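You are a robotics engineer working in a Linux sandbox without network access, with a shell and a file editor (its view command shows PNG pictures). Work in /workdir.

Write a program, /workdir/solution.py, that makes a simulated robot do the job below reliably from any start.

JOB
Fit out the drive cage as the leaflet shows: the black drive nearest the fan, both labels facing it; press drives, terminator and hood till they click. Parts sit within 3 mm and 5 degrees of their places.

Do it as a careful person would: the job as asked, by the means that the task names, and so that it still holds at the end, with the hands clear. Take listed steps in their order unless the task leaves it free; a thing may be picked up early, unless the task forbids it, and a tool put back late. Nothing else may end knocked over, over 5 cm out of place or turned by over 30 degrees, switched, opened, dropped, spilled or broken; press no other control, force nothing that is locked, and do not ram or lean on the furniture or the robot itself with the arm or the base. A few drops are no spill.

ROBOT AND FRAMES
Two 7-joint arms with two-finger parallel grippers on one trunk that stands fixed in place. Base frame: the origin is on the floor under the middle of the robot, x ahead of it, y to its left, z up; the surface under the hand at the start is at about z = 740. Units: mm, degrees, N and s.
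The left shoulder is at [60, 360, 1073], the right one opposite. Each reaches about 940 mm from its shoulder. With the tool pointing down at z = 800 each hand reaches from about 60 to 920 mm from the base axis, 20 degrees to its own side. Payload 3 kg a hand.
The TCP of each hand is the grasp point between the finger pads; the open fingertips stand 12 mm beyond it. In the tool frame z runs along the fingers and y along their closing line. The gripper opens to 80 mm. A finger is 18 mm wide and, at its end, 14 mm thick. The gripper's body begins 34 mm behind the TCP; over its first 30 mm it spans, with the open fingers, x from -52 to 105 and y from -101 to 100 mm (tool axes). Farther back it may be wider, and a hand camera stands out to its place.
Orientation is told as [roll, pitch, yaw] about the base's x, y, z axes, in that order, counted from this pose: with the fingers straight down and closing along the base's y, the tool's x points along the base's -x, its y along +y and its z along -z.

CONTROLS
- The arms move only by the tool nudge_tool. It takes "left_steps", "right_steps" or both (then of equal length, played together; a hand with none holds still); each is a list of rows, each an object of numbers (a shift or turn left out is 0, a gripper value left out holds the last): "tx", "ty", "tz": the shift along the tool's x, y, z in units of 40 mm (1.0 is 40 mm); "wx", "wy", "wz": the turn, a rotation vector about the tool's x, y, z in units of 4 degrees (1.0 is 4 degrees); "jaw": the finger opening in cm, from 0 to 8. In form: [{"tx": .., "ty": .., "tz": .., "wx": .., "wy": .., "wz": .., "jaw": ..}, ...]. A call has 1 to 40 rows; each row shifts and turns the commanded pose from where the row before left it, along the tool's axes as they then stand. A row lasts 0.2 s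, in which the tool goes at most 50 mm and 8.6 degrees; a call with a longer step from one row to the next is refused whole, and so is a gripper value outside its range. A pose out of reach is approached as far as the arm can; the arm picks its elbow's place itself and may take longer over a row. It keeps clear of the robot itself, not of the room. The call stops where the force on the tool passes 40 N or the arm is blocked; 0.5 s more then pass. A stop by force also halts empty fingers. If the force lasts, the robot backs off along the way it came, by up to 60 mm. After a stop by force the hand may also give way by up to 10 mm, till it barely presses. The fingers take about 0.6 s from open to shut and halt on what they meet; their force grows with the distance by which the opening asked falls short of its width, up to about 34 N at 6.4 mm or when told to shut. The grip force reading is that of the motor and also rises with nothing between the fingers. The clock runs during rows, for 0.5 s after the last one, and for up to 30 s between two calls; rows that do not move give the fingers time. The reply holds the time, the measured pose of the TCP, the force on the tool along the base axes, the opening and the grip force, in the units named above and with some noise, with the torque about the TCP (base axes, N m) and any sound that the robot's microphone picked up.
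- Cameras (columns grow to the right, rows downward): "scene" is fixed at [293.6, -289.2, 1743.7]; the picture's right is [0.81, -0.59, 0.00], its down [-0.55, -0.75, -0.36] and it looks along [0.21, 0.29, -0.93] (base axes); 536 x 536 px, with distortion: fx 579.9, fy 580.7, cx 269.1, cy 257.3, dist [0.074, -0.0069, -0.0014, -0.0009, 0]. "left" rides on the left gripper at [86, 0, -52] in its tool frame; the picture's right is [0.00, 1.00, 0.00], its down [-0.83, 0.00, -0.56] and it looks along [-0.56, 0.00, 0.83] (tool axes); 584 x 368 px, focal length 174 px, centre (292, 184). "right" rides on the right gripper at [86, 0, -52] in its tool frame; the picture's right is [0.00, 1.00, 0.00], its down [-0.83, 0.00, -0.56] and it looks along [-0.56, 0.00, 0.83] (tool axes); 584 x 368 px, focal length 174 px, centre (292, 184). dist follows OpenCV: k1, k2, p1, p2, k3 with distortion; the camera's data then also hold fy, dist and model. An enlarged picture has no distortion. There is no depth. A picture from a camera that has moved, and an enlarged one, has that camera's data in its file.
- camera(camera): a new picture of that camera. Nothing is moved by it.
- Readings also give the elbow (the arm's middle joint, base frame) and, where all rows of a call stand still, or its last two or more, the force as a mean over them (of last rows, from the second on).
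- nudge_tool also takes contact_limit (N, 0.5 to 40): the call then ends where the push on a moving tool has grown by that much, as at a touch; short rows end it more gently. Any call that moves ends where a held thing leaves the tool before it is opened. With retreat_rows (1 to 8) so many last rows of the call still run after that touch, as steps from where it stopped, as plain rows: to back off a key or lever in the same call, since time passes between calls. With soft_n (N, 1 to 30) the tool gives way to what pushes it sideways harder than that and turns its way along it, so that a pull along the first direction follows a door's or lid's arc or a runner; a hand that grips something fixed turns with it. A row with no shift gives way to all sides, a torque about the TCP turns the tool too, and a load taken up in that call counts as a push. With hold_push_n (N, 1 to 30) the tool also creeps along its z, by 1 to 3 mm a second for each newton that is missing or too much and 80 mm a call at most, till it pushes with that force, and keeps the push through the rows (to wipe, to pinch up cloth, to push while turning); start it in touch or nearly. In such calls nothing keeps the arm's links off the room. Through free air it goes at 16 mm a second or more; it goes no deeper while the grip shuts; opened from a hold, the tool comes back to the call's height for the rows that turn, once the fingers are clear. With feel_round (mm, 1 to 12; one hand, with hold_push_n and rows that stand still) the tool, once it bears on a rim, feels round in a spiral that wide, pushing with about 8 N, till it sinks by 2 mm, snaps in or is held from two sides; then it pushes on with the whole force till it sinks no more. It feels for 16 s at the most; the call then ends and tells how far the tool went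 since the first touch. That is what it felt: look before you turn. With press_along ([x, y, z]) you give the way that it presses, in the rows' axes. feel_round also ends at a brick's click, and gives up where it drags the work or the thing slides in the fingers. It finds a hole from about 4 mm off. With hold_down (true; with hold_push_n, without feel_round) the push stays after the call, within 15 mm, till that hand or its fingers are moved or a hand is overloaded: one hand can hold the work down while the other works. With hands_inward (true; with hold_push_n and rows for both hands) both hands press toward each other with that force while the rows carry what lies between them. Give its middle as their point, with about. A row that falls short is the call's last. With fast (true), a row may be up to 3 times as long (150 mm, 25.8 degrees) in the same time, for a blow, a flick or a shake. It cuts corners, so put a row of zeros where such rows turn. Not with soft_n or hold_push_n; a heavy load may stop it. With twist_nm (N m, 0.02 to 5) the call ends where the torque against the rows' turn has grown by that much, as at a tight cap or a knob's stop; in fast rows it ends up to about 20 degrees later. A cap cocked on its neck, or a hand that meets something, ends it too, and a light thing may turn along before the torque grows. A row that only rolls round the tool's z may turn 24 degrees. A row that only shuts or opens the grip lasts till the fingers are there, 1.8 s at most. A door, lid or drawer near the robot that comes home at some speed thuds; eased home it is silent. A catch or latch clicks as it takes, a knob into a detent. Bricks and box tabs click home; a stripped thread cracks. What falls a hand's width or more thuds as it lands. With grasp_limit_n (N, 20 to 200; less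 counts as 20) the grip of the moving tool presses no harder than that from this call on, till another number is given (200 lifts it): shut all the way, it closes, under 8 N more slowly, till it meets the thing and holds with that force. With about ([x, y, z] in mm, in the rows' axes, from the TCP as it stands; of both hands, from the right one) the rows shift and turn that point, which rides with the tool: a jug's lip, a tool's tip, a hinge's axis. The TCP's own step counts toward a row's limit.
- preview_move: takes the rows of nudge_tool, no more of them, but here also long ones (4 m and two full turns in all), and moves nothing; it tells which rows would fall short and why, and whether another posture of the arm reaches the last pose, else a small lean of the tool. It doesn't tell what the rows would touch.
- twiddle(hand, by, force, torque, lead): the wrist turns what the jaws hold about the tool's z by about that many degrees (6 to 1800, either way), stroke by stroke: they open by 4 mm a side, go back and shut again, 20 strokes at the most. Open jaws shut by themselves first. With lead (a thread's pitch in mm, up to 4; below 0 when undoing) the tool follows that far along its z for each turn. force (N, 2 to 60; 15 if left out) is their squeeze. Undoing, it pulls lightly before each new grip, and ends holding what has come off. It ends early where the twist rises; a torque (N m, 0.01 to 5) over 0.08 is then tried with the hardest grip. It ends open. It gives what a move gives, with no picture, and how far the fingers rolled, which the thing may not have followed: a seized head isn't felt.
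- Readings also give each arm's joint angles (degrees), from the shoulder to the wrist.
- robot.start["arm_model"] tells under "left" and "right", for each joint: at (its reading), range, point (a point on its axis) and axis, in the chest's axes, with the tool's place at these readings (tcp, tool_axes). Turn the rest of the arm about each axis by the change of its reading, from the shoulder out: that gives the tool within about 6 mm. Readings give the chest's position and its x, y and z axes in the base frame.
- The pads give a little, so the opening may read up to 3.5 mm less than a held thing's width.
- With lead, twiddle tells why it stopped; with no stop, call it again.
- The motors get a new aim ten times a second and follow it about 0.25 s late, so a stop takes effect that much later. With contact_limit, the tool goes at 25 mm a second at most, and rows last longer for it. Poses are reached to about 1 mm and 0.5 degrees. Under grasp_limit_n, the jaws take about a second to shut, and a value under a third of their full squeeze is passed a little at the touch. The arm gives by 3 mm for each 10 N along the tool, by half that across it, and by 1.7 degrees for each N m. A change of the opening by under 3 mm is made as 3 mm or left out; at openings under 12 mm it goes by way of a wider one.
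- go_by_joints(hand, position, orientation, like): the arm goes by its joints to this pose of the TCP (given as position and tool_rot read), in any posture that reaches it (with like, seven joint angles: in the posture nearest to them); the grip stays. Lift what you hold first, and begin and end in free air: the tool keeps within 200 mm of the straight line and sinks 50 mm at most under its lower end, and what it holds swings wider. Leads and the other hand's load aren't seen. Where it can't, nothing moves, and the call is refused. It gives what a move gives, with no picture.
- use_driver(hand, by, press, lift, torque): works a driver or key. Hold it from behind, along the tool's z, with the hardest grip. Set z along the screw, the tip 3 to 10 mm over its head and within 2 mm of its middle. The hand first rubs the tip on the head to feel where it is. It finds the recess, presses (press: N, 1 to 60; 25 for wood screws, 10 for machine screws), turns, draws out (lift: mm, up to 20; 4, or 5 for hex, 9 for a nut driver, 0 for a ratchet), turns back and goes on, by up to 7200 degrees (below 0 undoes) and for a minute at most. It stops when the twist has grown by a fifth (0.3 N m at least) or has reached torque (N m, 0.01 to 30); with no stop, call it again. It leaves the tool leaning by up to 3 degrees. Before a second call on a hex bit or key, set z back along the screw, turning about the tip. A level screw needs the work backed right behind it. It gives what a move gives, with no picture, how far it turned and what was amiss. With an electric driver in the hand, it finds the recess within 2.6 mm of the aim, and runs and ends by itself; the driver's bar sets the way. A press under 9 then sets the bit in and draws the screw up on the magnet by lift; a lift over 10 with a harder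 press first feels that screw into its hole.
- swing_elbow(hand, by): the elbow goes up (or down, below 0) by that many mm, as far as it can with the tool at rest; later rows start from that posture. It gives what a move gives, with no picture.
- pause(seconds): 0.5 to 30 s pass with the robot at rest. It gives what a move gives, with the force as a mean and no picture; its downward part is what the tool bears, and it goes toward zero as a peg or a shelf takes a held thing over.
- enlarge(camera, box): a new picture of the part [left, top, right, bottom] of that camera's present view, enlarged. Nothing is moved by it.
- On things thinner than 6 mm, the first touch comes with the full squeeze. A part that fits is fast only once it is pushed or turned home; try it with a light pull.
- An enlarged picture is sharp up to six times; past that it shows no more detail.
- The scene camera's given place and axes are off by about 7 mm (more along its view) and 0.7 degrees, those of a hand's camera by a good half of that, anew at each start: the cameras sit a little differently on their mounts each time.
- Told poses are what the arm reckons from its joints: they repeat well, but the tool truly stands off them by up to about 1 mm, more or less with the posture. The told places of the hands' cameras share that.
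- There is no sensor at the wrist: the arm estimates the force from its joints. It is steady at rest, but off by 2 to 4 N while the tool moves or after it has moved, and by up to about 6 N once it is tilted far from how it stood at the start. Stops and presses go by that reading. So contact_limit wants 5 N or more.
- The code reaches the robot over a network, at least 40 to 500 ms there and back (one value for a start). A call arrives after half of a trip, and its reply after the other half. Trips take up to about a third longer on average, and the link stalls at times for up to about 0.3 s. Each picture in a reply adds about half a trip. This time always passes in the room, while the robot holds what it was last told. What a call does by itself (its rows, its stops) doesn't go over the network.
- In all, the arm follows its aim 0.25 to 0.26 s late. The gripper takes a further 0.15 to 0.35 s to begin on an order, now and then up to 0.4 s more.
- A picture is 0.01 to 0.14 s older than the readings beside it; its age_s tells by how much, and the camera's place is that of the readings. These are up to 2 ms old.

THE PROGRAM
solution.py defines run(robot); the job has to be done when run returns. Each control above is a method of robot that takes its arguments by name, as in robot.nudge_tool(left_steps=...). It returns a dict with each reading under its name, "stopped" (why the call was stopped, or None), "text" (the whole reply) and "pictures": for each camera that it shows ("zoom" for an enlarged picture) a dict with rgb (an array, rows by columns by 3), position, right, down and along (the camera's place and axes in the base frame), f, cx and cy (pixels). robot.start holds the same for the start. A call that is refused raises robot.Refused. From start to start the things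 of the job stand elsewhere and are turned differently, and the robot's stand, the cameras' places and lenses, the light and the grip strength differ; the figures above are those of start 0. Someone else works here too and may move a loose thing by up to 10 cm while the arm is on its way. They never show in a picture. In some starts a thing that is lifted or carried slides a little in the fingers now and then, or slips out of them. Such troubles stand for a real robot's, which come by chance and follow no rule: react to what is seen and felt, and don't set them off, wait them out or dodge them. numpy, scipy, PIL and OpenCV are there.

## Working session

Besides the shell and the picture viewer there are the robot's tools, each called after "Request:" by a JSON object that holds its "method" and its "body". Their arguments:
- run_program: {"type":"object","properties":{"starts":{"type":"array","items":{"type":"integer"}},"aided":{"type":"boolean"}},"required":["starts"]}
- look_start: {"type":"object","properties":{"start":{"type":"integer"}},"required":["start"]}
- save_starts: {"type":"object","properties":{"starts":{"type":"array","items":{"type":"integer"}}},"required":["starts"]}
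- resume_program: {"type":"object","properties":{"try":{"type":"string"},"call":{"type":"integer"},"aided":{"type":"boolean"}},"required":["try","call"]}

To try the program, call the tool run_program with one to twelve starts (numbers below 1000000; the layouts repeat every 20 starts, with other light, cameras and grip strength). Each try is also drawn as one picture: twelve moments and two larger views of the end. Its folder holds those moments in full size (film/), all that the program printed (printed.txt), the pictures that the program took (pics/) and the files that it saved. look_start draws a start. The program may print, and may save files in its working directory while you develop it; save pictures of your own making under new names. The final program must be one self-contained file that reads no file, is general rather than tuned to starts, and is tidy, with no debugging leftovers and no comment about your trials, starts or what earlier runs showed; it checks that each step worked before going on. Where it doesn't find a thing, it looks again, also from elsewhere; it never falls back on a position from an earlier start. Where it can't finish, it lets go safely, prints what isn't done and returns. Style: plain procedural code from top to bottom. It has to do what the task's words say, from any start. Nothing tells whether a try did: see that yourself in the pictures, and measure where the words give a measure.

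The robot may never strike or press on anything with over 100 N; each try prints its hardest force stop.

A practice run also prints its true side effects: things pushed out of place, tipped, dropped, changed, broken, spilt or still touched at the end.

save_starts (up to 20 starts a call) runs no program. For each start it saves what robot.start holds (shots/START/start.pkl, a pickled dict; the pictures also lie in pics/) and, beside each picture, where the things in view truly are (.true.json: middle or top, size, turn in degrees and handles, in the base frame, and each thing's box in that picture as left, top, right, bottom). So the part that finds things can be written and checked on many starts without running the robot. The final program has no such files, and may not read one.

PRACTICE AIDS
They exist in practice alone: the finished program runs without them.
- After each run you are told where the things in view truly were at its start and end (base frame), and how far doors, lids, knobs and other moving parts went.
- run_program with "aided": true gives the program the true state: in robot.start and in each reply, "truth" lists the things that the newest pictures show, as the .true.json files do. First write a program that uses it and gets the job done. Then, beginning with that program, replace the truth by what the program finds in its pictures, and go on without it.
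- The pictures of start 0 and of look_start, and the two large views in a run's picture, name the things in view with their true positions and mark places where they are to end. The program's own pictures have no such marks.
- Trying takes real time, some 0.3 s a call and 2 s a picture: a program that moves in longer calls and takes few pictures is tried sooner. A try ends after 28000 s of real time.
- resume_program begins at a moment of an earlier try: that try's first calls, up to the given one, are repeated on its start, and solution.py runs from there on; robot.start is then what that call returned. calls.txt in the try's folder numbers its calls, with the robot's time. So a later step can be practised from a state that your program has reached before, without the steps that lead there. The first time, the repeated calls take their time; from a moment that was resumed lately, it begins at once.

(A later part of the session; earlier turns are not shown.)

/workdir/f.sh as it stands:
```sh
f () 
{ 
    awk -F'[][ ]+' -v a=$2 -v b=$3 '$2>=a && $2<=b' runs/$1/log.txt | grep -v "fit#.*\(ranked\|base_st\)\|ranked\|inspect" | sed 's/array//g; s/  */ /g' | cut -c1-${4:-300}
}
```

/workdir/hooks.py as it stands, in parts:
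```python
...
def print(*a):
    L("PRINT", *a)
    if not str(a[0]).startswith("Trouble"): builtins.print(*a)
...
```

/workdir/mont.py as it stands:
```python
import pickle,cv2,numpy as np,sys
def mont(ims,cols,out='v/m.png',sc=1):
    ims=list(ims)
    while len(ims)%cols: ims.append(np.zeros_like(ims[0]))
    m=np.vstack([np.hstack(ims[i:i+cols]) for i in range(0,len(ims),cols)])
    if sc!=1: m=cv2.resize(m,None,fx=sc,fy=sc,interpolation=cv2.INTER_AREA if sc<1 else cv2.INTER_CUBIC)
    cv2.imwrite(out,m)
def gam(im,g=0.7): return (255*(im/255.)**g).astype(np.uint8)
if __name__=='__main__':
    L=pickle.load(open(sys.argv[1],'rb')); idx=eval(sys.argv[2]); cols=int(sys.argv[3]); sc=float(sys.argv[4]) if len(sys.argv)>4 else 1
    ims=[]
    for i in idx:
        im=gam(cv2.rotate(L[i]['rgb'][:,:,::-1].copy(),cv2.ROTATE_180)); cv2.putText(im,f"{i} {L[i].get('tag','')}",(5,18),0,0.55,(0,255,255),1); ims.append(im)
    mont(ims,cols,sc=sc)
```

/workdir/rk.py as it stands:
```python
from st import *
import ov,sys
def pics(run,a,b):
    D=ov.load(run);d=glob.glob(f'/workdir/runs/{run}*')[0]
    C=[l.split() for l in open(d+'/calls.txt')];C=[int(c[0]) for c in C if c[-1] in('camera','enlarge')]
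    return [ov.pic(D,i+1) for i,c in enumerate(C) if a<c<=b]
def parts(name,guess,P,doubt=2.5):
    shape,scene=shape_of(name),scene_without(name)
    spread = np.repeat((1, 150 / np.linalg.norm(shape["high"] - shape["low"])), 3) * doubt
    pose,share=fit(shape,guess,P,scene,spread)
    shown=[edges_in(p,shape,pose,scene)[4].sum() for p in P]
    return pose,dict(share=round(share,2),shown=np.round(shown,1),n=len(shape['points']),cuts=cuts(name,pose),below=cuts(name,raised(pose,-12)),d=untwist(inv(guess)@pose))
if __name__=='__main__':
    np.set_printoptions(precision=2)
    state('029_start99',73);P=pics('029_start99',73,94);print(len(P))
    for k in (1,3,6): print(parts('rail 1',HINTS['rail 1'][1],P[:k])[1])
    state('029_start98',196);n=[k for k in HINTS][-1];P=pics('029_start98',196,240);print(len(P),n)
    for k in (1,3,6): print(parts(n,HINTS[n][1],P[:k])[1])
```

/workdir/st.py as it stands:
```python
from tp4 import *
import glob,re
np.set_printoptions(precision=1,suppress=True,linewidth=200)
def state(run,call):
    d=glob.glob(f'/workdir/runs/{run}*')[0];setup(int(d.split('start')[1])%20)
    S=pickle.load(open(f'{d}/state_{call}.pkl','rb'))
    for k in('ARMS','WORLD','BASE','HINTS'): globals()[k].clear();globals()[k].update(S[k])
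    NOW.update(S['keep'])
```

Request:
{"method": "run_program", "body": {"starts": [140,141,142,143,144,145,146,147,148,149,150,151], "aided": true}}

```text
start 140: the program ran to its end; ended at 781 s after 249 calls; force stops 1, the hardest at 40 N; side effects: none; picture: runs/044_start140/film.png
truly, at the start (base frame, mm): drive cage middle [627.0, -92.0, 812.0], turned 69.0 degrees; guide rail middle [594.0, 268.0, 823.0], turned 91.0 degrees; guide rail middle [595.0, 216.0, 823.0], turned 91.0 degrees; guide rail middle [596.0, 164.0, 823.0], turned -89.0 degrees; guide rail middle [597.0, 112.0, 823.0], turned -89.0 degrees; fan cassette middle [507.0, 240.0, 801.0], turned -89.0 degrees; dust filter middle [509.0, 136.0, 801.0], turned -89.0 degrees; silver disk drive middle [658.0, -334.0, 828.0], turned -93.0 degrees; black disk drive middle [598.0, -331.0, 828.0], turned -93.0 degrees; terminator middle [528.0, -429.0, 771.0], turned -93.0 degrees; cage hood middle [508.0, -326.0, 777.0], turned -93.0 degrees; drive holder middle [572.0, -359.0, 765.0], turned -93.0 degrees; rail holder middle [558.0, 189.0, 762.0], turned -89.0 degrees
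truly, at the end (base frame, mm): drive cage middle [627.0, -92.0, 812.0], turned 69.0 degrees; guide rail middle [594.0, 268.0, 823.0], turned 91.0 degrees; guide rail middle [595.0, 216.0, 823.0], turned 91.0 degrees; guide rail middle [596.0, 164.0, 823.0], turned -89.0 degrees; guide rail middle [597.0, 112.0, 823.0], turned -89.0 degrees; fan cassette middle [507.0, 240.0, 801.0], turned -89.0 degrees; dust filter middle [509.0, 136.0, 801.0], turned -89.0 degrees; silver disk drive middle [565.0, -95.0, 830.0], turned 69.0 degrees; black disk drive middle [469.0, -184.0, 757.0], turned -110.0 degrees; terminator middle [528.0, -429.0, 771.0], turned -93.0 degrees; cage hood middle [508.0, -328.0, 777.0], turned -93.0 degrees; drive holder middle [572.0, -360.0, 765.0], turned -93.0 degrees
The cage is fitted out.
real s 1188 pics 70 clicks 1

start 141: the program ran to its end; ended at 1627 s after 824 calls; force stops 0; side effects: none; picture: runs/044_start141/film.png
truly, at the start (base frame, mm): drive cage middle [674.0, -81.0, 812.0], turned -91.0 degrees; guide rail middle [714.0, 266.0, 823.0], turned 83.0 degrees; guide rail middle [708.0, 215.0, 823.0], turned 83.0 degrees; guide rail middle [701.0, 163.0, 823.0], turned -97.0 degrees; guide rail middle [695.0, 112.0, 823.0], turned -97.0 degrees; fan cassette middle [623.0, 251.0, 801.0], turned -97.0 degrees; dust filter middle [611.0, 148.0, 801.0], turned -97.0 degrees; silver disk drive middle [742.0, -290.0, 828.0], turned -79.0 degrees; black disk drive middle [683.0, -302.0, 828.0], turned -79.0 degrees; terminator middle [640.0, -415.0, 771.0], turned -79.0 degrees; cage hood middle [557.0, -288.0, 775.0], turned -79.0 degrees; drive holder middle [665.0, -336.0, 765.0], turned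 -79.0 degrees; rail holder middle [667.0, 194.0, 762.0], turned -97.0 degrees
truly, at the end (base frame, mm): drive cage middle [672.0, -81.0, 812.0], turned -91.0 degrees; guide rail middle [714.0, 266.0, 823.0], turned 83.0 degrees; guide rail middle [708.0, 215.0, 823.0], turned 83.0 degrees; guide rail middle [701.0, 163.0, 823.0], turned -97.0 degrees; guide rail middle [695.0, 112.0, 823.0], turned -97.0 degrees; fan cassette middle [623.0, 251.0, 801.0], turned -97.0 degrees; dust filter middle [611.0, 148.0, 801.0], turned -97.0 degrees; silver disk drive middle [742.0, -291.0, 828.0], turned 101.0 degrees; black disk drive middle [679.0, -56.0, 830.0], turned -91.0 degrees; terminator middle [640.0, -415.0, 771.0], turned -79.0 degrees; cage hood middle [557.0, -288.0, 775.0], turned -79.0 degrees
The cage is fitted out.
real s 1975 pics 108 clicks 1

start 142: the program ran to its end; ended at 646 s after 208 calls; force stops 0; side effects: none; picture: runs/044_start142/film.png
truly, at the start (base frame, mm): drive cage middle [693.0, -99.0, 812.0], turned -84.0 degrees; guide rail middle [708.0, 218.0, 823.0], turned 90.0 degrees; guide rail middle [708.0, 166.0, 823.0], turned 90.0 degrees; guide rail middle [708.0, 114.0, 823.0], turned -90.0 degrees; guide rail middle [708.0, 62.0, 823.0], turned -90.0 degrees; fan cassette middle [620.0, 192.0, 801.0], turned -90.0 degrees; dust filter middle [620.0, 88.0, 801.0], turned -90.0 degrees; silver disk drive middle [740.0, -354.0, 828.0], turned -97.0 degrees; black disk drive middle [681.0, -347.0, 828.0], turned -97.0 degrees; terminator middle [605.0, -440.0, 771.0], turned -97.0 degrees; cage hood middle [536.0, -334.0, 777.0], turned 72.0 degrees; rail holder middle [670.0, 140.0, 762.0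], turned -90.0 degrees; drive holder middle [653.0, -374.0, 765.0], turned -97.0 degrees
truly, at the end (base frame, mm): drive cage middle [608.0, -103.0, 812.0], turned -79.0 degrees; guide rail middle [708.0, 218.0, 823.0], turned 90.0 degrees; guide rail middle [708.0, 166.0, 823.0], turned 90.0 degrees; guide rail middle [708.0, 114.0, 823.0], turned -90.0 degrees; guide rail middle [708.0, 62.0, 823.0], turned -90.0 degrees; fan cassette middle [620.0, 192.0, 801.0], turned -90.0 degrees; dust filter middle [620.0, 88.0, 801.0], turned -90.0 degrees; silver disk drive middle [895.0, -116.0, 753.0], turned 159.0 degrees; black disk drive middle [610.0, -77.0, 830.0], turned -79.0 degrees; terminator middle [605.0, -440.0, 771.0], turned -97.0 degrees; cage hood middle [536.0, -334.0, 777.0], turned 72.0 degrees
The cage is fitted out.
real s 1483 pics 61 clicks 1

start 143: the program ran to its end; ended at 381 s after 164 calls; force stops 0; side effects: none; picture: runs/044_start143/film.png
truly, at the start (base frame, mm): drive cage middle [727.0, 30.0, 812.0], turned 74.0 degrees; guide rail middle [708.0, 368.0, 823.0], turned 90.0 degrees; guide rail middle [708.0, 316.0, 823.0], turned 90.0 degrees; guide rail middle [708.0, 264.0, 823.0], turned -90.0 degrees; guide rail middle [708.0, 212.0, 823.0], turned -90.0 degrees; fan cassette middle [620.0, 342.0, 801.0], turned -90.0 degrees; dust filter middle [620.0, 238.0, 801.0], turned -90.0 degrees; silver disk drive middle [774.0, -200.0, 828.0], turned -85.0 degrees; black disk drive middle [714.0, -206.0, 828.0], turned -85.0 degrees; terminator middle [660.0, -313.0, 771.0], turned -85.0 degrees; cage hood middle [625.0, -214.0, 777.0], turned -85.0 degrees; rail holder middle [670.0,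 290.0, 762.0], turned -90.0 degrees; drive holder middle [693.0, -238.0, 765.0], turned -85.0 degrees
truly, at the end (base frame, mm): drive cage middle [727.0, 30.0, 812.0], turned 74.0 degrees; guide rail middle [708.0, 368.0, 823.0], turned 90.0 degrees; guide rail middle [708.0, 316.0, 823.0], turned 90.0 degrees; guide rail middle [708.0, 264.0, 823.0], turned -90.0 degrees; guide rail middle [708.0, 212.0, 823.0], turned -90.0 degrees; fan cassette middle [620.0, 342.0, 801.0], turned -90.0 degrees; dust filter middle [620.0, 238.0, 801.0], turned -90.0 degrees; silver disk drive middle [665.0, 21.0, 830.0], turned 74.0 degrees; black disk drive middle [713.0, 7.0, 830.0], turned 74.0 degrees; terminator middle [660.0, -313.0, 771.0], turned -85.0 degrees; cage hood middle [625.0, -214.0, 777.0], turned -85.0 degrees
The cage is fitted out.
real s 470 pics 42 clicks 2

start 144: the program ran to its end; ended at 444 s after 173 calls; force stops 0; side effects: none; picture: runs/044_start144/film.png
truly, at the start (base frame, mm): drive cage middle [573.0, -129.0, 812.0], turned -163.0 degrees; guide rail middle [592.0, 217.0, 823.0], turned 89.0 degrees; guide rail middle [591.0, 165.0, 823.0], turned 89.0 degrees; guide rail middle [590.0, 113.0, 823.0], turned -91.0 degrees; guide rail middle [589.0, 61.0, 823.0], turned -91.0 degrees; fan cassette middle [504.0, 193.0, 801.0], turned -91.0 degrees; dust filter middle [502.0, 89.0, 801.0], turned -91.0 degrees; silver disk drive middle [645.0, -357.0, 828.0], turned -95.0 degrees; black disk drive middle [585.0, -352.0, 828.0], turned -95.0 degrees; terminator middle [513.0, -449.0, 771.0], turned -95.0 degrees; cage hood middle [461.0, -342.0, 777.0], turned 13.0 degrees; rail holder middle [553.0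, 140.0, 762.0], turned -91.0 degrees; drive holder middle [559.0, -380.0, 765.0], turned -95.0 degrees
truly, at the end (base frame, mm): drive cage middle [573.0, -129.0, 812.0], turned -162.0 degrees; guide rail middle [592.0, 217.0, 823.0], turned 89.0 degrees; guide rail middle [591.0, 165.0, 823.0], turned 89.0 degrees; guide rail middle [590.0, 113.0, 823.0], turned -91.0 degrees; guide rail middle [589.0, 61.0, 823.0], turned -91.0 degrees; fan cassette middle [504.0, 193.0, 801.0], turned -91.0 degrees; dust filter middle [502.0, 89.0, 801.0], turned -91.0 degrees; silver disk drive middle [726.0, -218.0, 757.0], turned 111.0 degrees; black disk drive middle [599.0, -128.0, 830.0], turned -162.0 degrees; terminator middle [517.0, -450.0, 771.0], turned -95.0 degrees; cage hood middle [465.0, -343.0, 777.0], turned 13.0 degrees; drive holder middle [563.0, -381.0, 765.0], turned -95.0 degrees
The cage is fitted out.
real s 962 pics 56 clicks 1

start 145: the program ran to its end; ended at 436 s after 187 calls; force stops 0; side effects: none; picture: runs/044_start145/film.png
truly, at the start (base frame, mm): drive cage middle [759.0, -144.0, 812.0], turned -12.0 degrees; guide rail middle [753.0, 218.0, 823.0], turned 88.0 degrees; guide rail middle [751.0, 166.0, 823.0], turned 88.0 degrees; guide rail middle [749.0, 114.0, 823.0], turned -92.0 degrees; guide rail middle [747.0, 62.0, 823.0], turned -92.0 degrees; fan cassette middle [664.0, 196.0, 801.0], turned -92.0 degrees; dust filter middle [660.0, 92.0, 801.0], turned -92.0 degrees; silver disk drive middle [806.0, -376.0, 828.0], turned -86.0 degrees; black disk drive middle [747.0, -380.0, 828.0], turned -86.0 degrees; terminator middle [690.0, -487.0, 771.0], turned -86.0 degrees; cage hood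 middle [629.0, -379.0, 777.0], turned 105.0 degrees; rail holder middle [712.0, 142.0, 762.0], turned -92.0 degrees; drive holder middle [725.0, -412.0, 765.0], turned -86.0 degrees
truly, at the end (base frame, mm): drive cage middle [759.0, -144.0, 812.0], turned -12.0 degrees; guide rail middle [753.0, 218.0, 823.0], turned 88.0 degrees; guide rail middle [751.0, 166.0, 823.0], turned 88.0 degrees; guide rail middle [749.0, 114.0, 823.0], turned -92.0 degrees; guide rail middle [747.0, 62.0, 823.0], turned -92.0 degrees; fan cassette middle [664.0, 196.0, 801.0], turned -92.0 degrees; dust filter middle [660.0, 92.0, 801.0], turned -92.0 degrees; silver disk drive middle [747.0, -83.0, 830.0], turned -13.0 degrees; black disk drive middle [737.0, -132.0, 830.0], turned -12.0 degrees; terminator middle [690.0, -487.0, 771.0], turned -86.0 degrees; cage hood middle [629.0, -380.0, 777.0], turned 105.0 degrees
The cage is fitted out.
real s 542 pics 51 clicks 2

start 146: the program ran to its end; ended at 576 s after 208 calls; force stops 0; side effects: none; picture: runs/044_start146/film.png
truly, at the start (base frame, mm): drive cage middle [605.0, -65.0, 812.0], turned -7.0 degrees; guide rail middle [594.0, 316.0, 823.0], turned 80.0 degrees; guide rail middle [585.0, 265.0, 823.0], turned 80.0 degrees; guide rail middle [575.0, 214.0, 823.0], turned -100.0 degrees; guide rail middle [566.0, 162.0, 823.0], turned -100.0 degrees; fan cassette middle [503.0, 306.0, 801.0], turned -100.0 degrees; dust filter middle [484.0, 204.0, 801.0], turned -100.0 degrees; silver disk drive middle [636.0, -258.0, 828.0], turned -90.0 degrees; black disk drive middle [576.0, -258.0, 828.0], turned -90.0 degrees; terminator middle [511.0, -360.0, 771.0], turned -90.0 degrees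; cage hood middle [486.0, -257.0, 777.0], turned -90.0 degrees; drive holder middle [551.0, -288.0, 765.0], turned -90.0 degrees; rail holder middle [543.0, 246.0, 762.0], turned -100.0 degrees
truly, at the end (base frame, mm): drive cage middle [605.0, -65.0, 812.0], turned -7.0 degrees; guide rail middle [594.0, 316.0, 823.0], turned 80.0 degrees; guide rail middle [585.0, 265.0, 823.0], turned 80.0 degrees; guide rail middle [575.0, 214.0, 823.0], turned -100.0 degrees; guide rail middle [566.0, 162.0, 823.0], turned -100.0 degrees; fan cassette middle [503.0, 306.0, 801.0], turned -100.0 degrees; dust filter middle [484.0, 204.0, 801.0], turned -100.0 degrees; silver disk drive middle [701.0, -240.0, 784.0], turned 34.0 degrees; black disk drive middle [581.0, -55.0, 830.0], turned -7.0 degrees; terminator middle [511.0, -360.0, 771.0], turned -90.0 degrees; cage hood middle [485.0, -257.0, 777.0], turned -90.0 degrees; drive holder middle [551.0, -288.0, 765.0], turned -90.0 degrees
The cage is fitted out.
real s 1044 pics 75 clicks 1

start 147: the program ran to its end; ended at 621 s after 255 calls; force stops 0; side effects: none; picture: runs/044_start147/film.png
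truly, at the start (base frame, mm): drive cage middle [580.0, -42.0, 812.0], turned -99.0 degrees; guide rail middle [608.0, 318.0, 823.0], turned 90.0 degrees; guide rail middle [608.0, 266.0, 823.0], turned 90.0 degrees; guide rail middle [608.0, 214.0, 823.0], turned -90.0 degrees; guide rail middle [608.0, 162.0, 823.0], turned -90.0 degrees; fan cassette middle [481.0, 262.0, 801.0], turned 102.0 degrees; dust filter middle [520.0, 188.0, 801.0], turned -90.0 degrees; silver disk drive middle [664.0, -272.0, 828.0], turned -85.0 degrees; black disk drive middle [604.0, -277.0, 828.0], turned -85.0 degrees; terminator middle [549.0, -384.0, 771.0], turned -85.0 degrees; cage hood middle [458.0, -262.0, 775.0], turned 175.0 degrees; rail holder middle [570.0, 240.0, 762.0], turned -90.0 degrees; drive holder middle [582.0, -309.0, 765.0], turned -85.0 degrees
truly, at the end (base frame, mm): drive cage middle [580.0, -42.0, 812.0], turned -99.0 degrees; guide rail middle [608.0, 318.0, 823.0], turned 90.0 degrees; guide rail middle [608.0, 266.0, 823.0], turned 90.0 degrees; guide rail middle [608.0, 214.0, 823.0], turned -90.0 degrees; guide rail middle [608.0, 162.0, 823.0], turned -90.0 degrees; fan cassette middle [481.0, 262.0, 801.0], turned 102.0 degrees; dust filter middle [520.0, 188.0, 801.0], turned -90.0 degrees; silver disk drive middle [636.0, -185.0, 825.0], turned -79.0 degrees; black disk drive middle [591.0, -18.0, 830.0], turned -99.0 degrees; terminator middle [550.0, -384.0, 771.0], turned -86.0 degrees; cage hood middle [453.0, -260.0, 774.0], turned 180.0 degrees; drive holder middle [585.0, -310.0, 765.0], turned -86.0 degrees
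The cage is fitted out.
real s 1026 pics 77 clicks 1

start 148: the program ran to its end; ended at 382 s after 180 calls; force stops 0; side effects: none; picture: runs/044_start148/film.png
truly, at the start (base frame, mm): drive cage middle [652.0, -71.0, 812.0], turned -78.0 degrees; guide rail middle [651.0, 269.0, 823.0], turned 81.0 degrees; guide rail middle [643.0, 217.0, 823.0], turned 81.0 degrees; guide rail middle [635.0, 166.0, 823.0], turned -99.0 degrees; guide rail middle [627.0, 114.0, 823.0], turned -99.0 degrees; fan cassette middle [560.0, 257.0, 801.0], turned -99.0 degrees; dust filter middle [544.0, 154.0, 801.0], turned -99.0 degrees; silver disk drive middle [685.0, -308.0, 828.0], turned -90.0 degrees; black disk drive middle [625.0, -308.0, 828.0], turned -90.0 degrees; terminator middle [562.0, -411.0, 771.0], turned -90.0 degrees; cage hood middle [515.0, -303.0, 777.0], turned 111.0 degrees; rail holder middle [601.0, 198.0, 762.0], turned -99.0 degrees; drive holder middle [602.0, -338.0, 765.0], turned -90.0 degrees
truly, at the end (base frame, mm): drive cage middle [652.0, -71.0, 812.0], turned -78.0 degrees; guide rail middle [651.0, 269.0, 823.0], turned 81.0 degrees; guide rail middle [643.0, 217.0, 823.0], turned 81.0 degrees; guide rail middle [635.0, 166.0, 823.0], turned -99.0 degrees; guide rail middle [627.0, 114.0, 823.0], turned -99.0 degrees; fan cassette middle [560.0, 257.0, 801.0], turned -99.0 degrees; dust filter middle [544.0, 154.0, 801.0], turned -99.0 degrees; silver disk drive middle [703.0, -35.0, 830.0], turned -78.0 degrees; black disk drive middle [654.0, -46.0, 830.0], turned -78.0 degrees; terminator middle [562.0, -411.0, 771.0], turned -89.0 degrees; cage hood middle [515.0, -303.0, 777.0], turned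 112.0 degrees; drive holder middle [601.0, -338.0, 765.0], turned -89.0 degrees
The cage is fitted out.
real s 505 pics 51 clicks 2

start 149: the program ran to its end; ended at 511 s after 234 calls; force stops 0; side effects: none; picture: runs/044_start149/film.png
truly, at the start (base frame, mm): drive cage middle [619.0, 10.0, 812.0], turned 158.0 degrees; guide rail middle [586.0, 368.0, 823.0], turned 95.0 degrees; guide rail middle [591.0, 316.0, 823.0], turned 95.0 degrees; guide rail middle [596.0, 264.0, 823.0], turned -85.0 degrees; guide rail middle [601.0, 213.0, 823.0], turned -85.0 degrees; fan cassette middle [501.0, 334.0, 801.0], turned -85.0 degrees; dust filter middle [511.0, 230.0, 801.0], turned -85.0 degrees; silver disk drive middle [650.0, -221.0, 828.0], turned -86.0 degrees; black disk drive middle [590.0, -225.0, 828.0], turned -86.0 degrees; terminator middle [534.0, -332.0, 771.0], turned -86.0 degrees; cage hood middle [500.0, -245.0, 777.0], turned 95.0 degrees; drive holder middle [568.0, -257.0, 765.0], turned -86.0 degrees; rail holder middle [556.0, 287.0, 762.0], turned -85.0 degrees
truly, at the end (base frame, mm): drive cage middle [619.0, 10.0, 812.0], turned 158.0 degrees; guide rail middle [586.0, 368.0, 823.0], turned 95.0 degrees; guide rail middle [591.0, 316.0, 823.0], turned 95.0 degrees; guide rail middle [596.0, 264.0, 823.0], turned -85.0 degrees; guide rail middle [601.0, 213.0, 823.0], turned -85.0 degrees; fan cassette middle [501.0, 334.0, 801.0], turned -85.0 degrees; dust filter middle [511.0, 230.0, 801.0], turned -85.0 degrees; silver disk drive middle [621.0, -52.0, 830.0], turned 158.0 degrees; black disk drive middle [639.0, -5.0, 830.0], turned 158.0 degrees; terminator middle [533.0, -332.0, 771.0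], turned -86.0 degrees; cage hood middle [499.0, -258.0, 777.0], turned 94.0 degrees; drive holder middle [568.0, -257.0, 765.0], turned -86.0 degrees
The cage is fitted out.
real s 782 pics 63 clicks 2

start 150: the program ran to its end; ended at 790 s after 249 calls; force stops 1, the hardest at 40 N; side effects: cage silver drive on the floor; picture: runs/044_start150/film.png
truly, at the start (base frame, mm): drive cage middle [621.0, 80.0, 812.0], turned -101.0 degrees; guide rail middle [630.0, 420.0, 823.0], turned 97.0 degrees; guide rail middle [636.0, 369.0, 823.0], turned 97.0 degrees; guide rail middle [642.0, 317.0, 823.0], turned -83.0 degrees; guide rail middle [648.0, 265.0, 823.0], turned -83.0 degrees; fan cassette middle [545.0, 384.0, 801.0], turned -83.0 degrees; dust filter middle [557.0, 281.0, 801.0], turned -83.0 degrees; silver disk drive middle [718.0, -146.0, 828.0], turned -85.0 degrees; black disk drive middle [658.0, -151.0, 828.0], turned -85.0 degrees; terminator middle [603.0, -258.0, 771.0], turned -85.0 degrees; cage hood middle [528.0, -116.0, 775.0], turned -176.0 degrees; drive holder middle [636.0, -183.0, 765.0], turned -85.0 degrees; rail holder middle [601.0, 338.0, 762.0], turned -83.0 degrees
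truly, at the end (base frame, mm): drive cage middle [621.0, 80.0, 812.0], turned -101.0 degrees; guide rail middle [630.0, 420.0, 823.0], turned 97.0 degrees; guide rail middle [636.0, 369.0, 823.0], turned 97.0 degrees; guide rail middle [642.0, 317.0, 823.0], turned -83.0 degrees; guide rail middle [648.0, 265.0, 823.0], turned -83.0 degrees; fan cassette middle [545.0, 384.0, 801.0], turned -83.0 degrees; dust filter middle [557.0, 281.0, 801.0], turned -83.0 degrees; silver disk drive middle [141.0, -229.0, 46.0], turned 73.0 degrees; black disk drive middle [555.0, -7.0, 773.0], turned -107.0 degrees; terminator middle [603.0, -258.0, 771.0], turned -85.0 degrees; cage hood middle [523.0, -123.0, 775.0], turned -179.0 degrees; drive holder middle [636.0, -183.0, 765.0], turned -85.0 degrees
The cage is fitted out.
real s 1396 pics 91 clicks 0

start 151: the program ran to its end; ended at 727 s after 266 calls; force stops 0; side effects: none; picture: runs/044_start151/film.png
truly, at the start (base frame, mm): drive cage middle [682.0, -85.0, 812.0], turned 8.0 degrees; guide rail middle [653.0, 220.0, 823.0], turned 86.0 degrees; guide rail middle [649.0, 168.0, 823.0], turned 86.0 degrees; guide rail middle [646.0, 116.0, 823.0], turned -94.0 degrees; guide rail middle [642.0, 64.0, 823.0], turned -94.0 degrees; fan cassette middle [563.0, 200.0, 801.0], turned -94.0 degrees; dust filter middle [556.0, 96.0, 801.0], turned -94.0 degrees; silver disk drive middle [685.0, -320.0, 828.0], turned -93.0 degrees; black disk drive middle [625.0, -317.0, 828.0], turned -93.0 degrees; terminator middle [556.0, -416.0, 771.0], turned -93.0 degrees; cage hood middle [535.0, -313.0, 777.0], turned -93.0 degrees; drive holder middle [599.0, -346.0, 765.0], turned -93.0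 degrees; rail holder middle [609.0, 145.0, 762.0], turned -94.0 degrees
truly, at the end (base frame, mm): drive cage middle [682.0, -85.0, 812.0], turned 8.0 degrees; guide rail middle [653.0, 220.0, 823.0], turned 86.0 degrees; guide rail middle [649.0, 168.0, 823.0], turned 86.0 degrees; guide rail middle [646.0, 116.0, 823.0], turned -94.0 degrees; guide rail middle [642.0, 64.0, 823.0], turned -94.0 degrees; fan cassette middle [563.0, 200.0, 801.0], turned -94.0 degrees; dust filter middle [556.0, 96.0, 801.0], turned -94.0 degrees; silver disk drive middle [766.0, -248.0, 769.0], turned 36.0 degrees; black disk drive middle [656.0, -81.0, 830.0], turned 8.0 degrees; terminator middle [556.0, -417.0, 771.0], turned -93.0 degrees; cage hood middle [532.0, -318.0, 777.0], turned -93.0 degrees; drive holder middle [599.0, -347.0, 765.0], turned -92.0 degrees
The cage is fitted out.
real s 1226 pics 75 clicks 1
```

```bash
cd /workdir; python3 lg.py 044 0.3 | grep -v "^ <disc" | sed -E 's/!![0-9]+\[stopped in row [0-9]+ \(right hand\): the held thing left[^]]*\]//; s/ +!([0-9]+)\[ the (silver|black) drive slipped out of the fingers\]/ slip/; s/(silver|black) drive/\1/g; s/ zrow \[[^]]*\]//; s/<seek [a-z]*@[0-9]*> //; s/ the (silver|black) / /; s/p*\s*\*snapp*/SNAP/' | grep -v "slip$" | cut -c1-330
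```

```text
## 044_start140 [249   781] PRINT real s 1188 pics 70 clicks 1
[64] silver: found:err [-0.81 0.11 0.35] tilt 0/0 at [ 656. -334. 828.] R sink 1.6SNAP z0.4 ok
[111] black: found:err [-0.78 -0.23 -1.33] tilt 92/93 at [ 440. -175. 756.] NOWAY dragged !134[ lay where no hand could take it]
[134] black: found:err [-0.65 -0.04 -0.72] tilt 89/90 at [ 449. -180. 756.] NOWAY dragged !173[ lay where no hand could take it]
[173] black: found:err [-0.29 0.42 -1.21] tilt 89/90 at [ 454. -184. 756.] NOWAY !!208[stopped in row 12 (right hand): the force on the tool passed its limit at 40 N (the readings are from after th] dragged !209[ lay where no hand could take it]
[209] black: found:err [-0.67 0.05 -1.12] tilt 89/90 at [ 459. -182. 756.] NOWAY dragged !246[ lay where no hand could take it] GIVEUP
## 044_start141 [824  1627] PRINT real s 1975 pics 108 clicks 1
[71] silver: found:err [-0.99 0.38 -0.09] tilt 68/68 at [684. -56. 913.] {c6.3 w26 sk[0,0,0] [64,5] 'drive holder'} R sink 1.0 R sink 7.3pppppppppppp z7.15 sink 7.2pppppppppppp z6.77 sink 7.6pppppppppppp z7.39 sink 7.4pppppppppppp z7.54 sink 7.5pppppppppppp z7.43 sink 7.6pppppppppppp z7.51 !262[ does not go home] <put_back right
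[276] silver: R sink 7.4pppppppppppp z7.18 sink 7.3pppppppppppp z7.33 sink 8.0pppppppppppp z7.58 sink 7.4pppppppppppp z7.43 sink 7.7pppppppppppp z7.46 sink 7.5pppppppppppp z7.51 !416[ does not go home] <put_back right@416> sink -0.4
[431] silver: R sink 7.2pppppppppppp z7.26 sink 7.5pppppppppppp z7.63 sink 7.7pppppppppppp z7.69 sink 7.4pppppppppppp z7.52 sink 7.4pppppppppppp z7.42 sink 7.6pppppppppppp z7.43 !573[ does not go home] <put_back right@573> sink 32.5 sink 0.0
[592] silver: R sink 7.2pppppppppppp z6.88 sink 7.4pppppppppppp z7.37 sink 7.4pppppppppppp z7.31 sink 7.1pppppppppppp z7.45 sink 7.7pppppppppppp z7.88 sink 7.2pppppppppppp z7.12 !732[ does not go home] GIVEUP <put_back right@732> sink -0.1
[764] black: found:err [-0.14 0.71 -0.12] tilt 62/63 at [650. -48. 920.] R sink 1.3SNAP z-0.12 ok
## 044_start142 [208   646] PRINT real s 1483 pics 61 clicks 1
[74] silver: found:err [3.28 5.99 0.89] tilt 89/90 at [ 898. -110. 754.] NOWAY !91[ no arm can bring to its place]
[91] silver: found:err [3.35 5.51 0.37] tilt 90/90 at [ 898. -110. 753.] NOWAY !104[ no arm can bring to its place]
[104] silver: found:err [3.36 5.45 0.32] tilt 90/90 at [ 898. -111. 753.] NOWAY !122[ no arm can bring to its place]
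[122] silver: found:err [3.52 6.25 0.4 ] tilt 89/90 at [ 899. -110. 753.] NOWAY dragged !144[ lay where no hand could take it] GIVEUP
[156] black: found:err [ 0.89 -0.32 -0.12] tilt 0/0 at [ 681. -346. 828.] R #37:base:cage=0.14 <discover cage@177> sink 0.9SNAP z-0.01 ok
## 044_start143 [164   381] PRINT real s 470 pics 42 clicks 2
[66] silver: found:err [0.02 0.06 0.46] tilt 0/0 at [ 774. -200. 828.] R sink 1.0SNAP z-0.23 ok
[123] black: found:err [ 0.02 0.14 -0.25] tilt 0/0 at [ 715. -206. 828.] R sink 0.7SNAP z-1.13 ok
## 044_start144 [173   444] PRINT real s 962 pics 56 clicks 1
[81] silver: found:err [ 8.22 2.82 -0.74] tilt 89/90 at [ 734. -216. 756.] NOWAY !94[ no arm can bring to its place]
[94] silver: found:err [ 7.53 2.52 -0.17] tilt 90/90 at [ 734. -216. 757.] NOWAY !105[ no arm can bring to its place]
[105] silver: found:err [7.17 2.21 0.07] tilt 90/90 at [ 733. -217. 757.] NOWAY !115[ no arm can bring to its place]
[115] silver: found:err [ 8.37 3. -1.01] tilt 89/90 at [ 734. -216. 756.] NOWAY !126[ no arm can bring to its place] GIVEUP
[136] black: found:err [0.55 0.36 0.46] tilt 5/5 at [ 586. -348. 838.] R sink 1.9SNAP z0.28 ok
## 044_start145 [187   436] PRINT real s 542 pics 51 clicks 2
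[76] silver: found:err [-0.46 -0.88 0.38] tilt 0/0 at [ 806. -377. 828.] R sink 2.3SNAP z1. ok
[132] black: found:err [-0.88 -1.03 0.57] tilt 13/13 at [ 747. -394. 847.] R sink 1.9SNAP z0.63 ok
## 044_start146 [208   576] PRINT real s 1044 pics 75 clicks 1
[58] silver: found:err [ 2.71 -4.33 -2.23] tilt 78/102 at [ 702. -243. 783.] NOWAY dragged !89[ lay where no hand could take it]
[89] silver: !108[ was not found]
[108] silver: !127[ was not found]
[127] silver: !145[ was not found] GIVEUP
[156] black: found:err [-0.47 1.17 0.06] tilt 0/0 at [ 576. -231. 860.] R sink 0.9SNAP z-0.46 ok
## 044_start147 [255   621] PRINT real s 1026 pics 77 clicks 1
[78] silver: !95[ was not found]
[95] silver: !111[ was not found]
[111] silver: !128[ was not found]
[128] silver: !145[ was not found] GIVEUP
[185] black: found:err [ 1.72 -0.63 -1.22] tilt 90/90 at [ 576. -258. 800.] {c15.9 w26 sk[0,-0,0] [58,32] 'drive holder'} R sink 0.5 R sink 1.4SNAP z-0.04 ok
## 044_start148 [180   382] PRINT real s 505 pics 51 clicks 2
[71] silver: found:err [ 0.3 -1.29 0.37] tilt 4/4 at [703. -37. 835.] R sink 1.5SNAP z0.11 ok
[138] black: found:err [-0.19 -1.3 -0.06] tilt 0/0 at [ 625. -308. 828.] R sink 1.1SNAP z-0.19 ok
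## 044_start149 [234   511] PRINT real s 782 pics 63 clicks 2
[107] silver: found:err [-1.11 -0.66 -1.07] tilt 59/60 at [ 499. -159. 785.] {c17.4 w26 sk[18,-0,0] [59,6] 'drive holder'} R sink 0.9 R sink 0.9SNAP z-0.34 ok
[191] black: found:err [-1.6 0.62 -0.36] tilt 3/3 at [ 588. -228. 831.] R sink 1.3SNAP z-0.15 ok
## 044_start150 [249   790] PRINT real s 1396 pics 91 clicks 0
[69] silver: !85[ was not found]
[85] silver: !110[ was not found]
[110] silver: !127[ was not found]
[127] silver: !150[ was not found] GIVEUP
[163] black: found:err [ 0.41 1.15 -1.57] tilt 79/79 at [588. -4. 771.] NOWAY dragged !198[ lay where no hand could take it]
[198] black: found:err [ 0.66 0.13 -1.28] tilt 87/87 at [567. -7. 773.] NOWAY !!226[stopped in row 14 (right hand): the force on the tool passed its limit at 40 N (the readings are from after th] dragged !227[ lay where no hand could take it]
[227] black: found:err [ 0.66 0.55 -1.34] tilt 87/88 at [556. -6. 772.] NOWAY !240[ no arm can bring to its place]
[240] black: found:err [ 0.26 0.62 -1.66] tilt 88/88 at [555. -6. 771.] NOWAY !248[ no arm can bring to its place] GIVEUP
## 044_start151 [266   726] PRINT real s 1226 pics 75 clicks 1
[102] silver: found:err [ 0.61 0.4 -0.83] tilt 90/90 at [ 773. -266. 770.] NOWAY dragged !118[ lay where no hand could take it]
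[118] silver: found:err [ 0.82 0.81 -0.55] tilt 90/90 at [ 768. -246. 768.] NOWAY dragged !147[ lay where no hand could take it]
[147] silver: found:err [ 0.94 0.67 -0.49] tilt 90/90 at [ 768. -246. 769.] NOWAY dragged !175[ lay where no hand could take it] GIVEUP
[189] black: found:err [ 0.64 0.41 -1.41] tilt 54/55 at [ 607. -241. 791.] {c13.1 w26 sk[12,0,0] [54,2] 'drive holder'} R sink 29.8 sink 0.0 R sink 0.8SNAP z-0.32 ok
```

```bash
cd /workdir && . ./f.sh; grep -h "ranked\|inspect" runs/044_start141/log.txt | head -5 | cut -c1-420; grep -h "ranked\|inspect" runs/044_start146/log.txt | head -12 | cut -c1-420;  grep -h "ranked\|inspect" runs/044_start147/log.txt | head -8 | cut -c1-420; cat sp.py; cat > x_c.py <<'E'
from rk import *
from mont import mont,gam
ims=[]
for run,a,b in (('044_start141',71,90),('044_start146',58,76),('044_start147',78,95)):
    P=pics(run,a,b);print(run,len(P))
    P=P[-3:] if run[-1]!='7' else P[:6]
    ims+=[gam(np.clip(p['rgb'],0,255).astype(np.uint8)[:,:,::-1].copy()) for p in P]
mont(ims,3,'v/m.png')
E
OMP_NUM_THREADS=1 python3 x_c.py
```

```text
[ 28    42]   ranked -> (9, [(0.8, 'err [-0.08 -0.38 -0.29] tilt 5/6 at [ 557. -'), (0.8, 'err [-0.08 -0.38 -0.29] tilt 5/6 at [ 557. -'), (0.34, 'err [-5.36 26.22 -1.03] tilt 4/6 at [ 552. -'), (0.34, 'err [-5.36 26.23 -1.04] tilt 4/6 at [ 552. -')])
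[ 34    54]   ranked -> (3, [(0.83, 'err [ 0.15 -1.09  0.21] tilt 6/6 at [ 557. -'), (0.83, 'err [ 0.15 -1.08  0.22] tilt 6/6 at [ 557. -'), (0.8, 'err [ 0.16 -1.08  0.3 ] tilt 6/6 at [ 557. -')])
[ 34    54]   ranked -> (4, [(0.83, 'err [ 0.16 -1.08  0.22] tilt 6/6 at [ 557. -'), (0.83, 'err [ 0.16 -1.08  0.22] tilt 6/6 at [ 557. -'), (0.18, 'err [  3.59  -4.5  -11.44] tilt 172/6 at [ 5'), (0.18, 'err [  3.6   -4.54 -11.51] tilt 172/6 at [ 5')])
[ 34    54]   inspect -> True
[ 75   134]   ranked -> (11, [(0.27, 'err [198.89  14.61 -89.96] tilt 2/68 at [884'), (0.22, 'err [  22.5  -125.24  -92.06] tilt 4/68 at ['), (0.22, 'err [  20.04 -119.67  -87.05] tilt 4/68 at ['), (0.19, 'err [  -0.9  -126.73  -88.53] tilt 3/68 at [')])
[ 62   108]   ranked -> (11, [(0.69, 'err [-191.96  229.5    55.63] tilt 4/102 at '), (0.5, 'err [-191.73  231.4    56.92] tilt 4/102 at '), (0.49, 'err [-115.61  237.68   40.66] tilt 5/102 at '), (0.32, 'err [ 49.51 154.57  36.03] tilt 11/102 at [7')])
[ 68   124]   ranked -> (3, [(-0.01, 'err [-188.19  226.89   55.41] tilt 2/102 at '), (-0.16, 'err [-237.56  278.63   24.7 ] tilt 83/102 at'), (-0.16, 'err [-222.71  267.52   22.37] tilt 85/102 at')])
[ 68   124]   ranked -> (4, [(0.02, 'err [-185.43  226.98   49.2 ] tilt 178/102 a'), (0.02, 'err [-183.53  226.65   56.15] tilt 1/102 at '), (0.02, 'err [-188.18  226.85   55.35] tilt 2/102 at '), (-0.0, 'err [-185.44  225.13   56.99] tilt 176/102 a')])
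[ 68   124]   inspect -> False
[ 72   139]   ranked -> (20, [(0.6, 'err [ 1.27 -3.   -2.41] tilt 102/102 at [ 70'), (0.6, 'err [ 0.71 -2.46 -1.53] tilt 102/102 at [ 70'), (0.43, 'err [-196.09  174.79   38.49] tilt 3/102 at '), (0.34, 'err [-196.15  174.29   38.38] tilt 3/102 at ')])
[ 82   171]   ranked -> (3, [(0.5, 'err [-0.98  1.48 -1.67] tilt 101/102 at [ 69'), (0.33, 'err [ 2.68 -4.86  0.37] tilt 95/102 at [ 702'), (0.23, 'err [ 6.87  1.79 15.8 ] tilt 85/102 at [ 706')])
[ 82   171]   ranked -> (4, [(0.53, 'err [ 2.71 -4.33 -2.23] tilt 78/102 at [ 702'), (0.51, 'err [-0.83  1.55 -0.67] tilt 102/102 at [ 69'), (0.5, 'err [-1.    1.49 -1.66] tilt 101/102 at [ 69'), (0.44, 'err [ 2.69 -4.34 -2.28] tilt 78/102 at [ 702')])
[ 82   171]   inspect -> True
[ 92   230]   ranked -> (9, [(0.66, 'err [-123.53 -148.24   38.15] tilt 9/102 at '), (0.55, 'err [-134.57 -148.55   39.89] tilt 9/102 at '), (0.42, 'err [ 46.   -55.05  29.54] tilt 5/102 at [ 7'), (0.24, 'err [ -87.49 -109.26   29.23] tilt 9/102 at ')])
[ 98   242]   ranked -> (3, [(0.1, 'err [-172.06 -193.8     7.81] tilt 105/102 a'), (0.06, 'err [ -82.17 -194.26   18.87] tilt 110/102 a'), (-0.05, 'err [-122.67 -149.89   35.1 ] tilt 10/102 at')])
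[ 98   242]   ranked -> (4, [(0.13, 'err [-174.68 -194.5     7.94] tilt 75/102 at'), (0.08, 'err [-173.46 -193.94    5.58] tilt 105/102 a'), (0.05, 'err [-173.32 -192.96    6.59] tilt 75/102 at'), (0.04, 'err [-172.26 -193.02    6.78] tilt 104/102 a')])
[ 98   242]   inspect -> False
[ 26    38]   ranked -> (9, [(0.84, 'err [ 1.82  0.91 -1.98] tilt 6/6 at [ 460. -'), (0.84, 'err [ 1.82  0.91 -1.98] tilt 6/6 at [ 460. -'), (0.28, 'err [ 59.83 -22.04   0.02] tilt 2/6 at [ 518'), (0.23, 'err [ 69.94 118.37   2.68] tilt 4/6 at [ 528')])
[ 33    53]   ranked -> (3, [(0.82, 'err [ 1.25  0.01 -0.57] tilt 6/6 at [ 459. -'), (0.82, 'err [ 1.25  0.01 -0.57] tilt 6/6 at [ 459. -'), (0.14, 'err [ 1.   -2.57  8.41] tilt 156/6 at [ 459.')])
[ 33    53]   ranked -> (4, [(0.82, 'err [ 1.25  0.01 -0.57] tilt 6/6 at [ 459. -'), (0.82, 'err [ 1.25  0.01 -0.57] tilt 6/6 at [ 459. -'), (0.16, 'err [ 3.48 -3.49 -7.54] tilt 174/6 at [ 461.'), (0.16, 'err [ 3.49 -3.48 -7.53] tilt 174/6 at [ 461.')])
[ 33    53]   inspect -> True
[ 57    97]   ranked -> (9, [(0.69, 'err [-0.36  1.12  0.8 ] tilt 3/0 at [481. 26'), (0.69, 'err [-0.36  1.12  0.78] tilt 3/0 at [481. 26'), (0.69, 'err [-0.06  0.98 -0.16] tilt 3/0 at [481. 26'), (0.69, 'err [-0.06  0.98 -0.15] tilt 3/0 at [481. 26')])
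[ 63   112]   ranked -> (3, [(0.72, 'err [-0.83  1.06 -0.06] tilt 0/0 at [480. 26'), (0.72, 'err [-0.83  1.06 -0.07] tilt 0/0 at [480. 26'), (0.26, 'err [  1.76 -15.47 -12.33] tilt 107/0 at [48')])
[ 63   112]   ranked -> (4, [(0.72, 'err [-0.83  1.06 -0.06] tilt 0/0 at [480. 26'), (0.72, 'err [-0.83  1.06 -0.06] tilt 0/0 at [480. 26'), (0.33, 'err [-0.92 -1.87 -4.32] tilt 178/0 at [480. '), (0.32, 'err [-1.25 -0.07 -5.46] tilt 174/0 at [480. ')])
[ 63   112]   inspect -> True
"""sp.py run call_from call_to cols scale: pictures taken between two calls (by log order)"""
from ov import *
import re
D=load(sys.argv[1]);a,b=int(sys.argv[2]),int(sys.argv[3])
d=glob.glob(f'/workdir/runs/{sys.argv[1]}*')[0]
C=[l.split() for l in open(d+'/calls.txt')];C=[int(c[0]) for c in C if c[-1] in('camera','enlarge')]
N=[i+1 for i,c in enumerate(C) if a<c<=b];print(N)
ims=[draw(pic(D,n),[],float(sys.argv[5]),f'pic{n} call{C[n-1]}') for n in N]
mont(ims,int(sys.argv[4]))
044_start141 7
044_start146 7
044_start147 6
```

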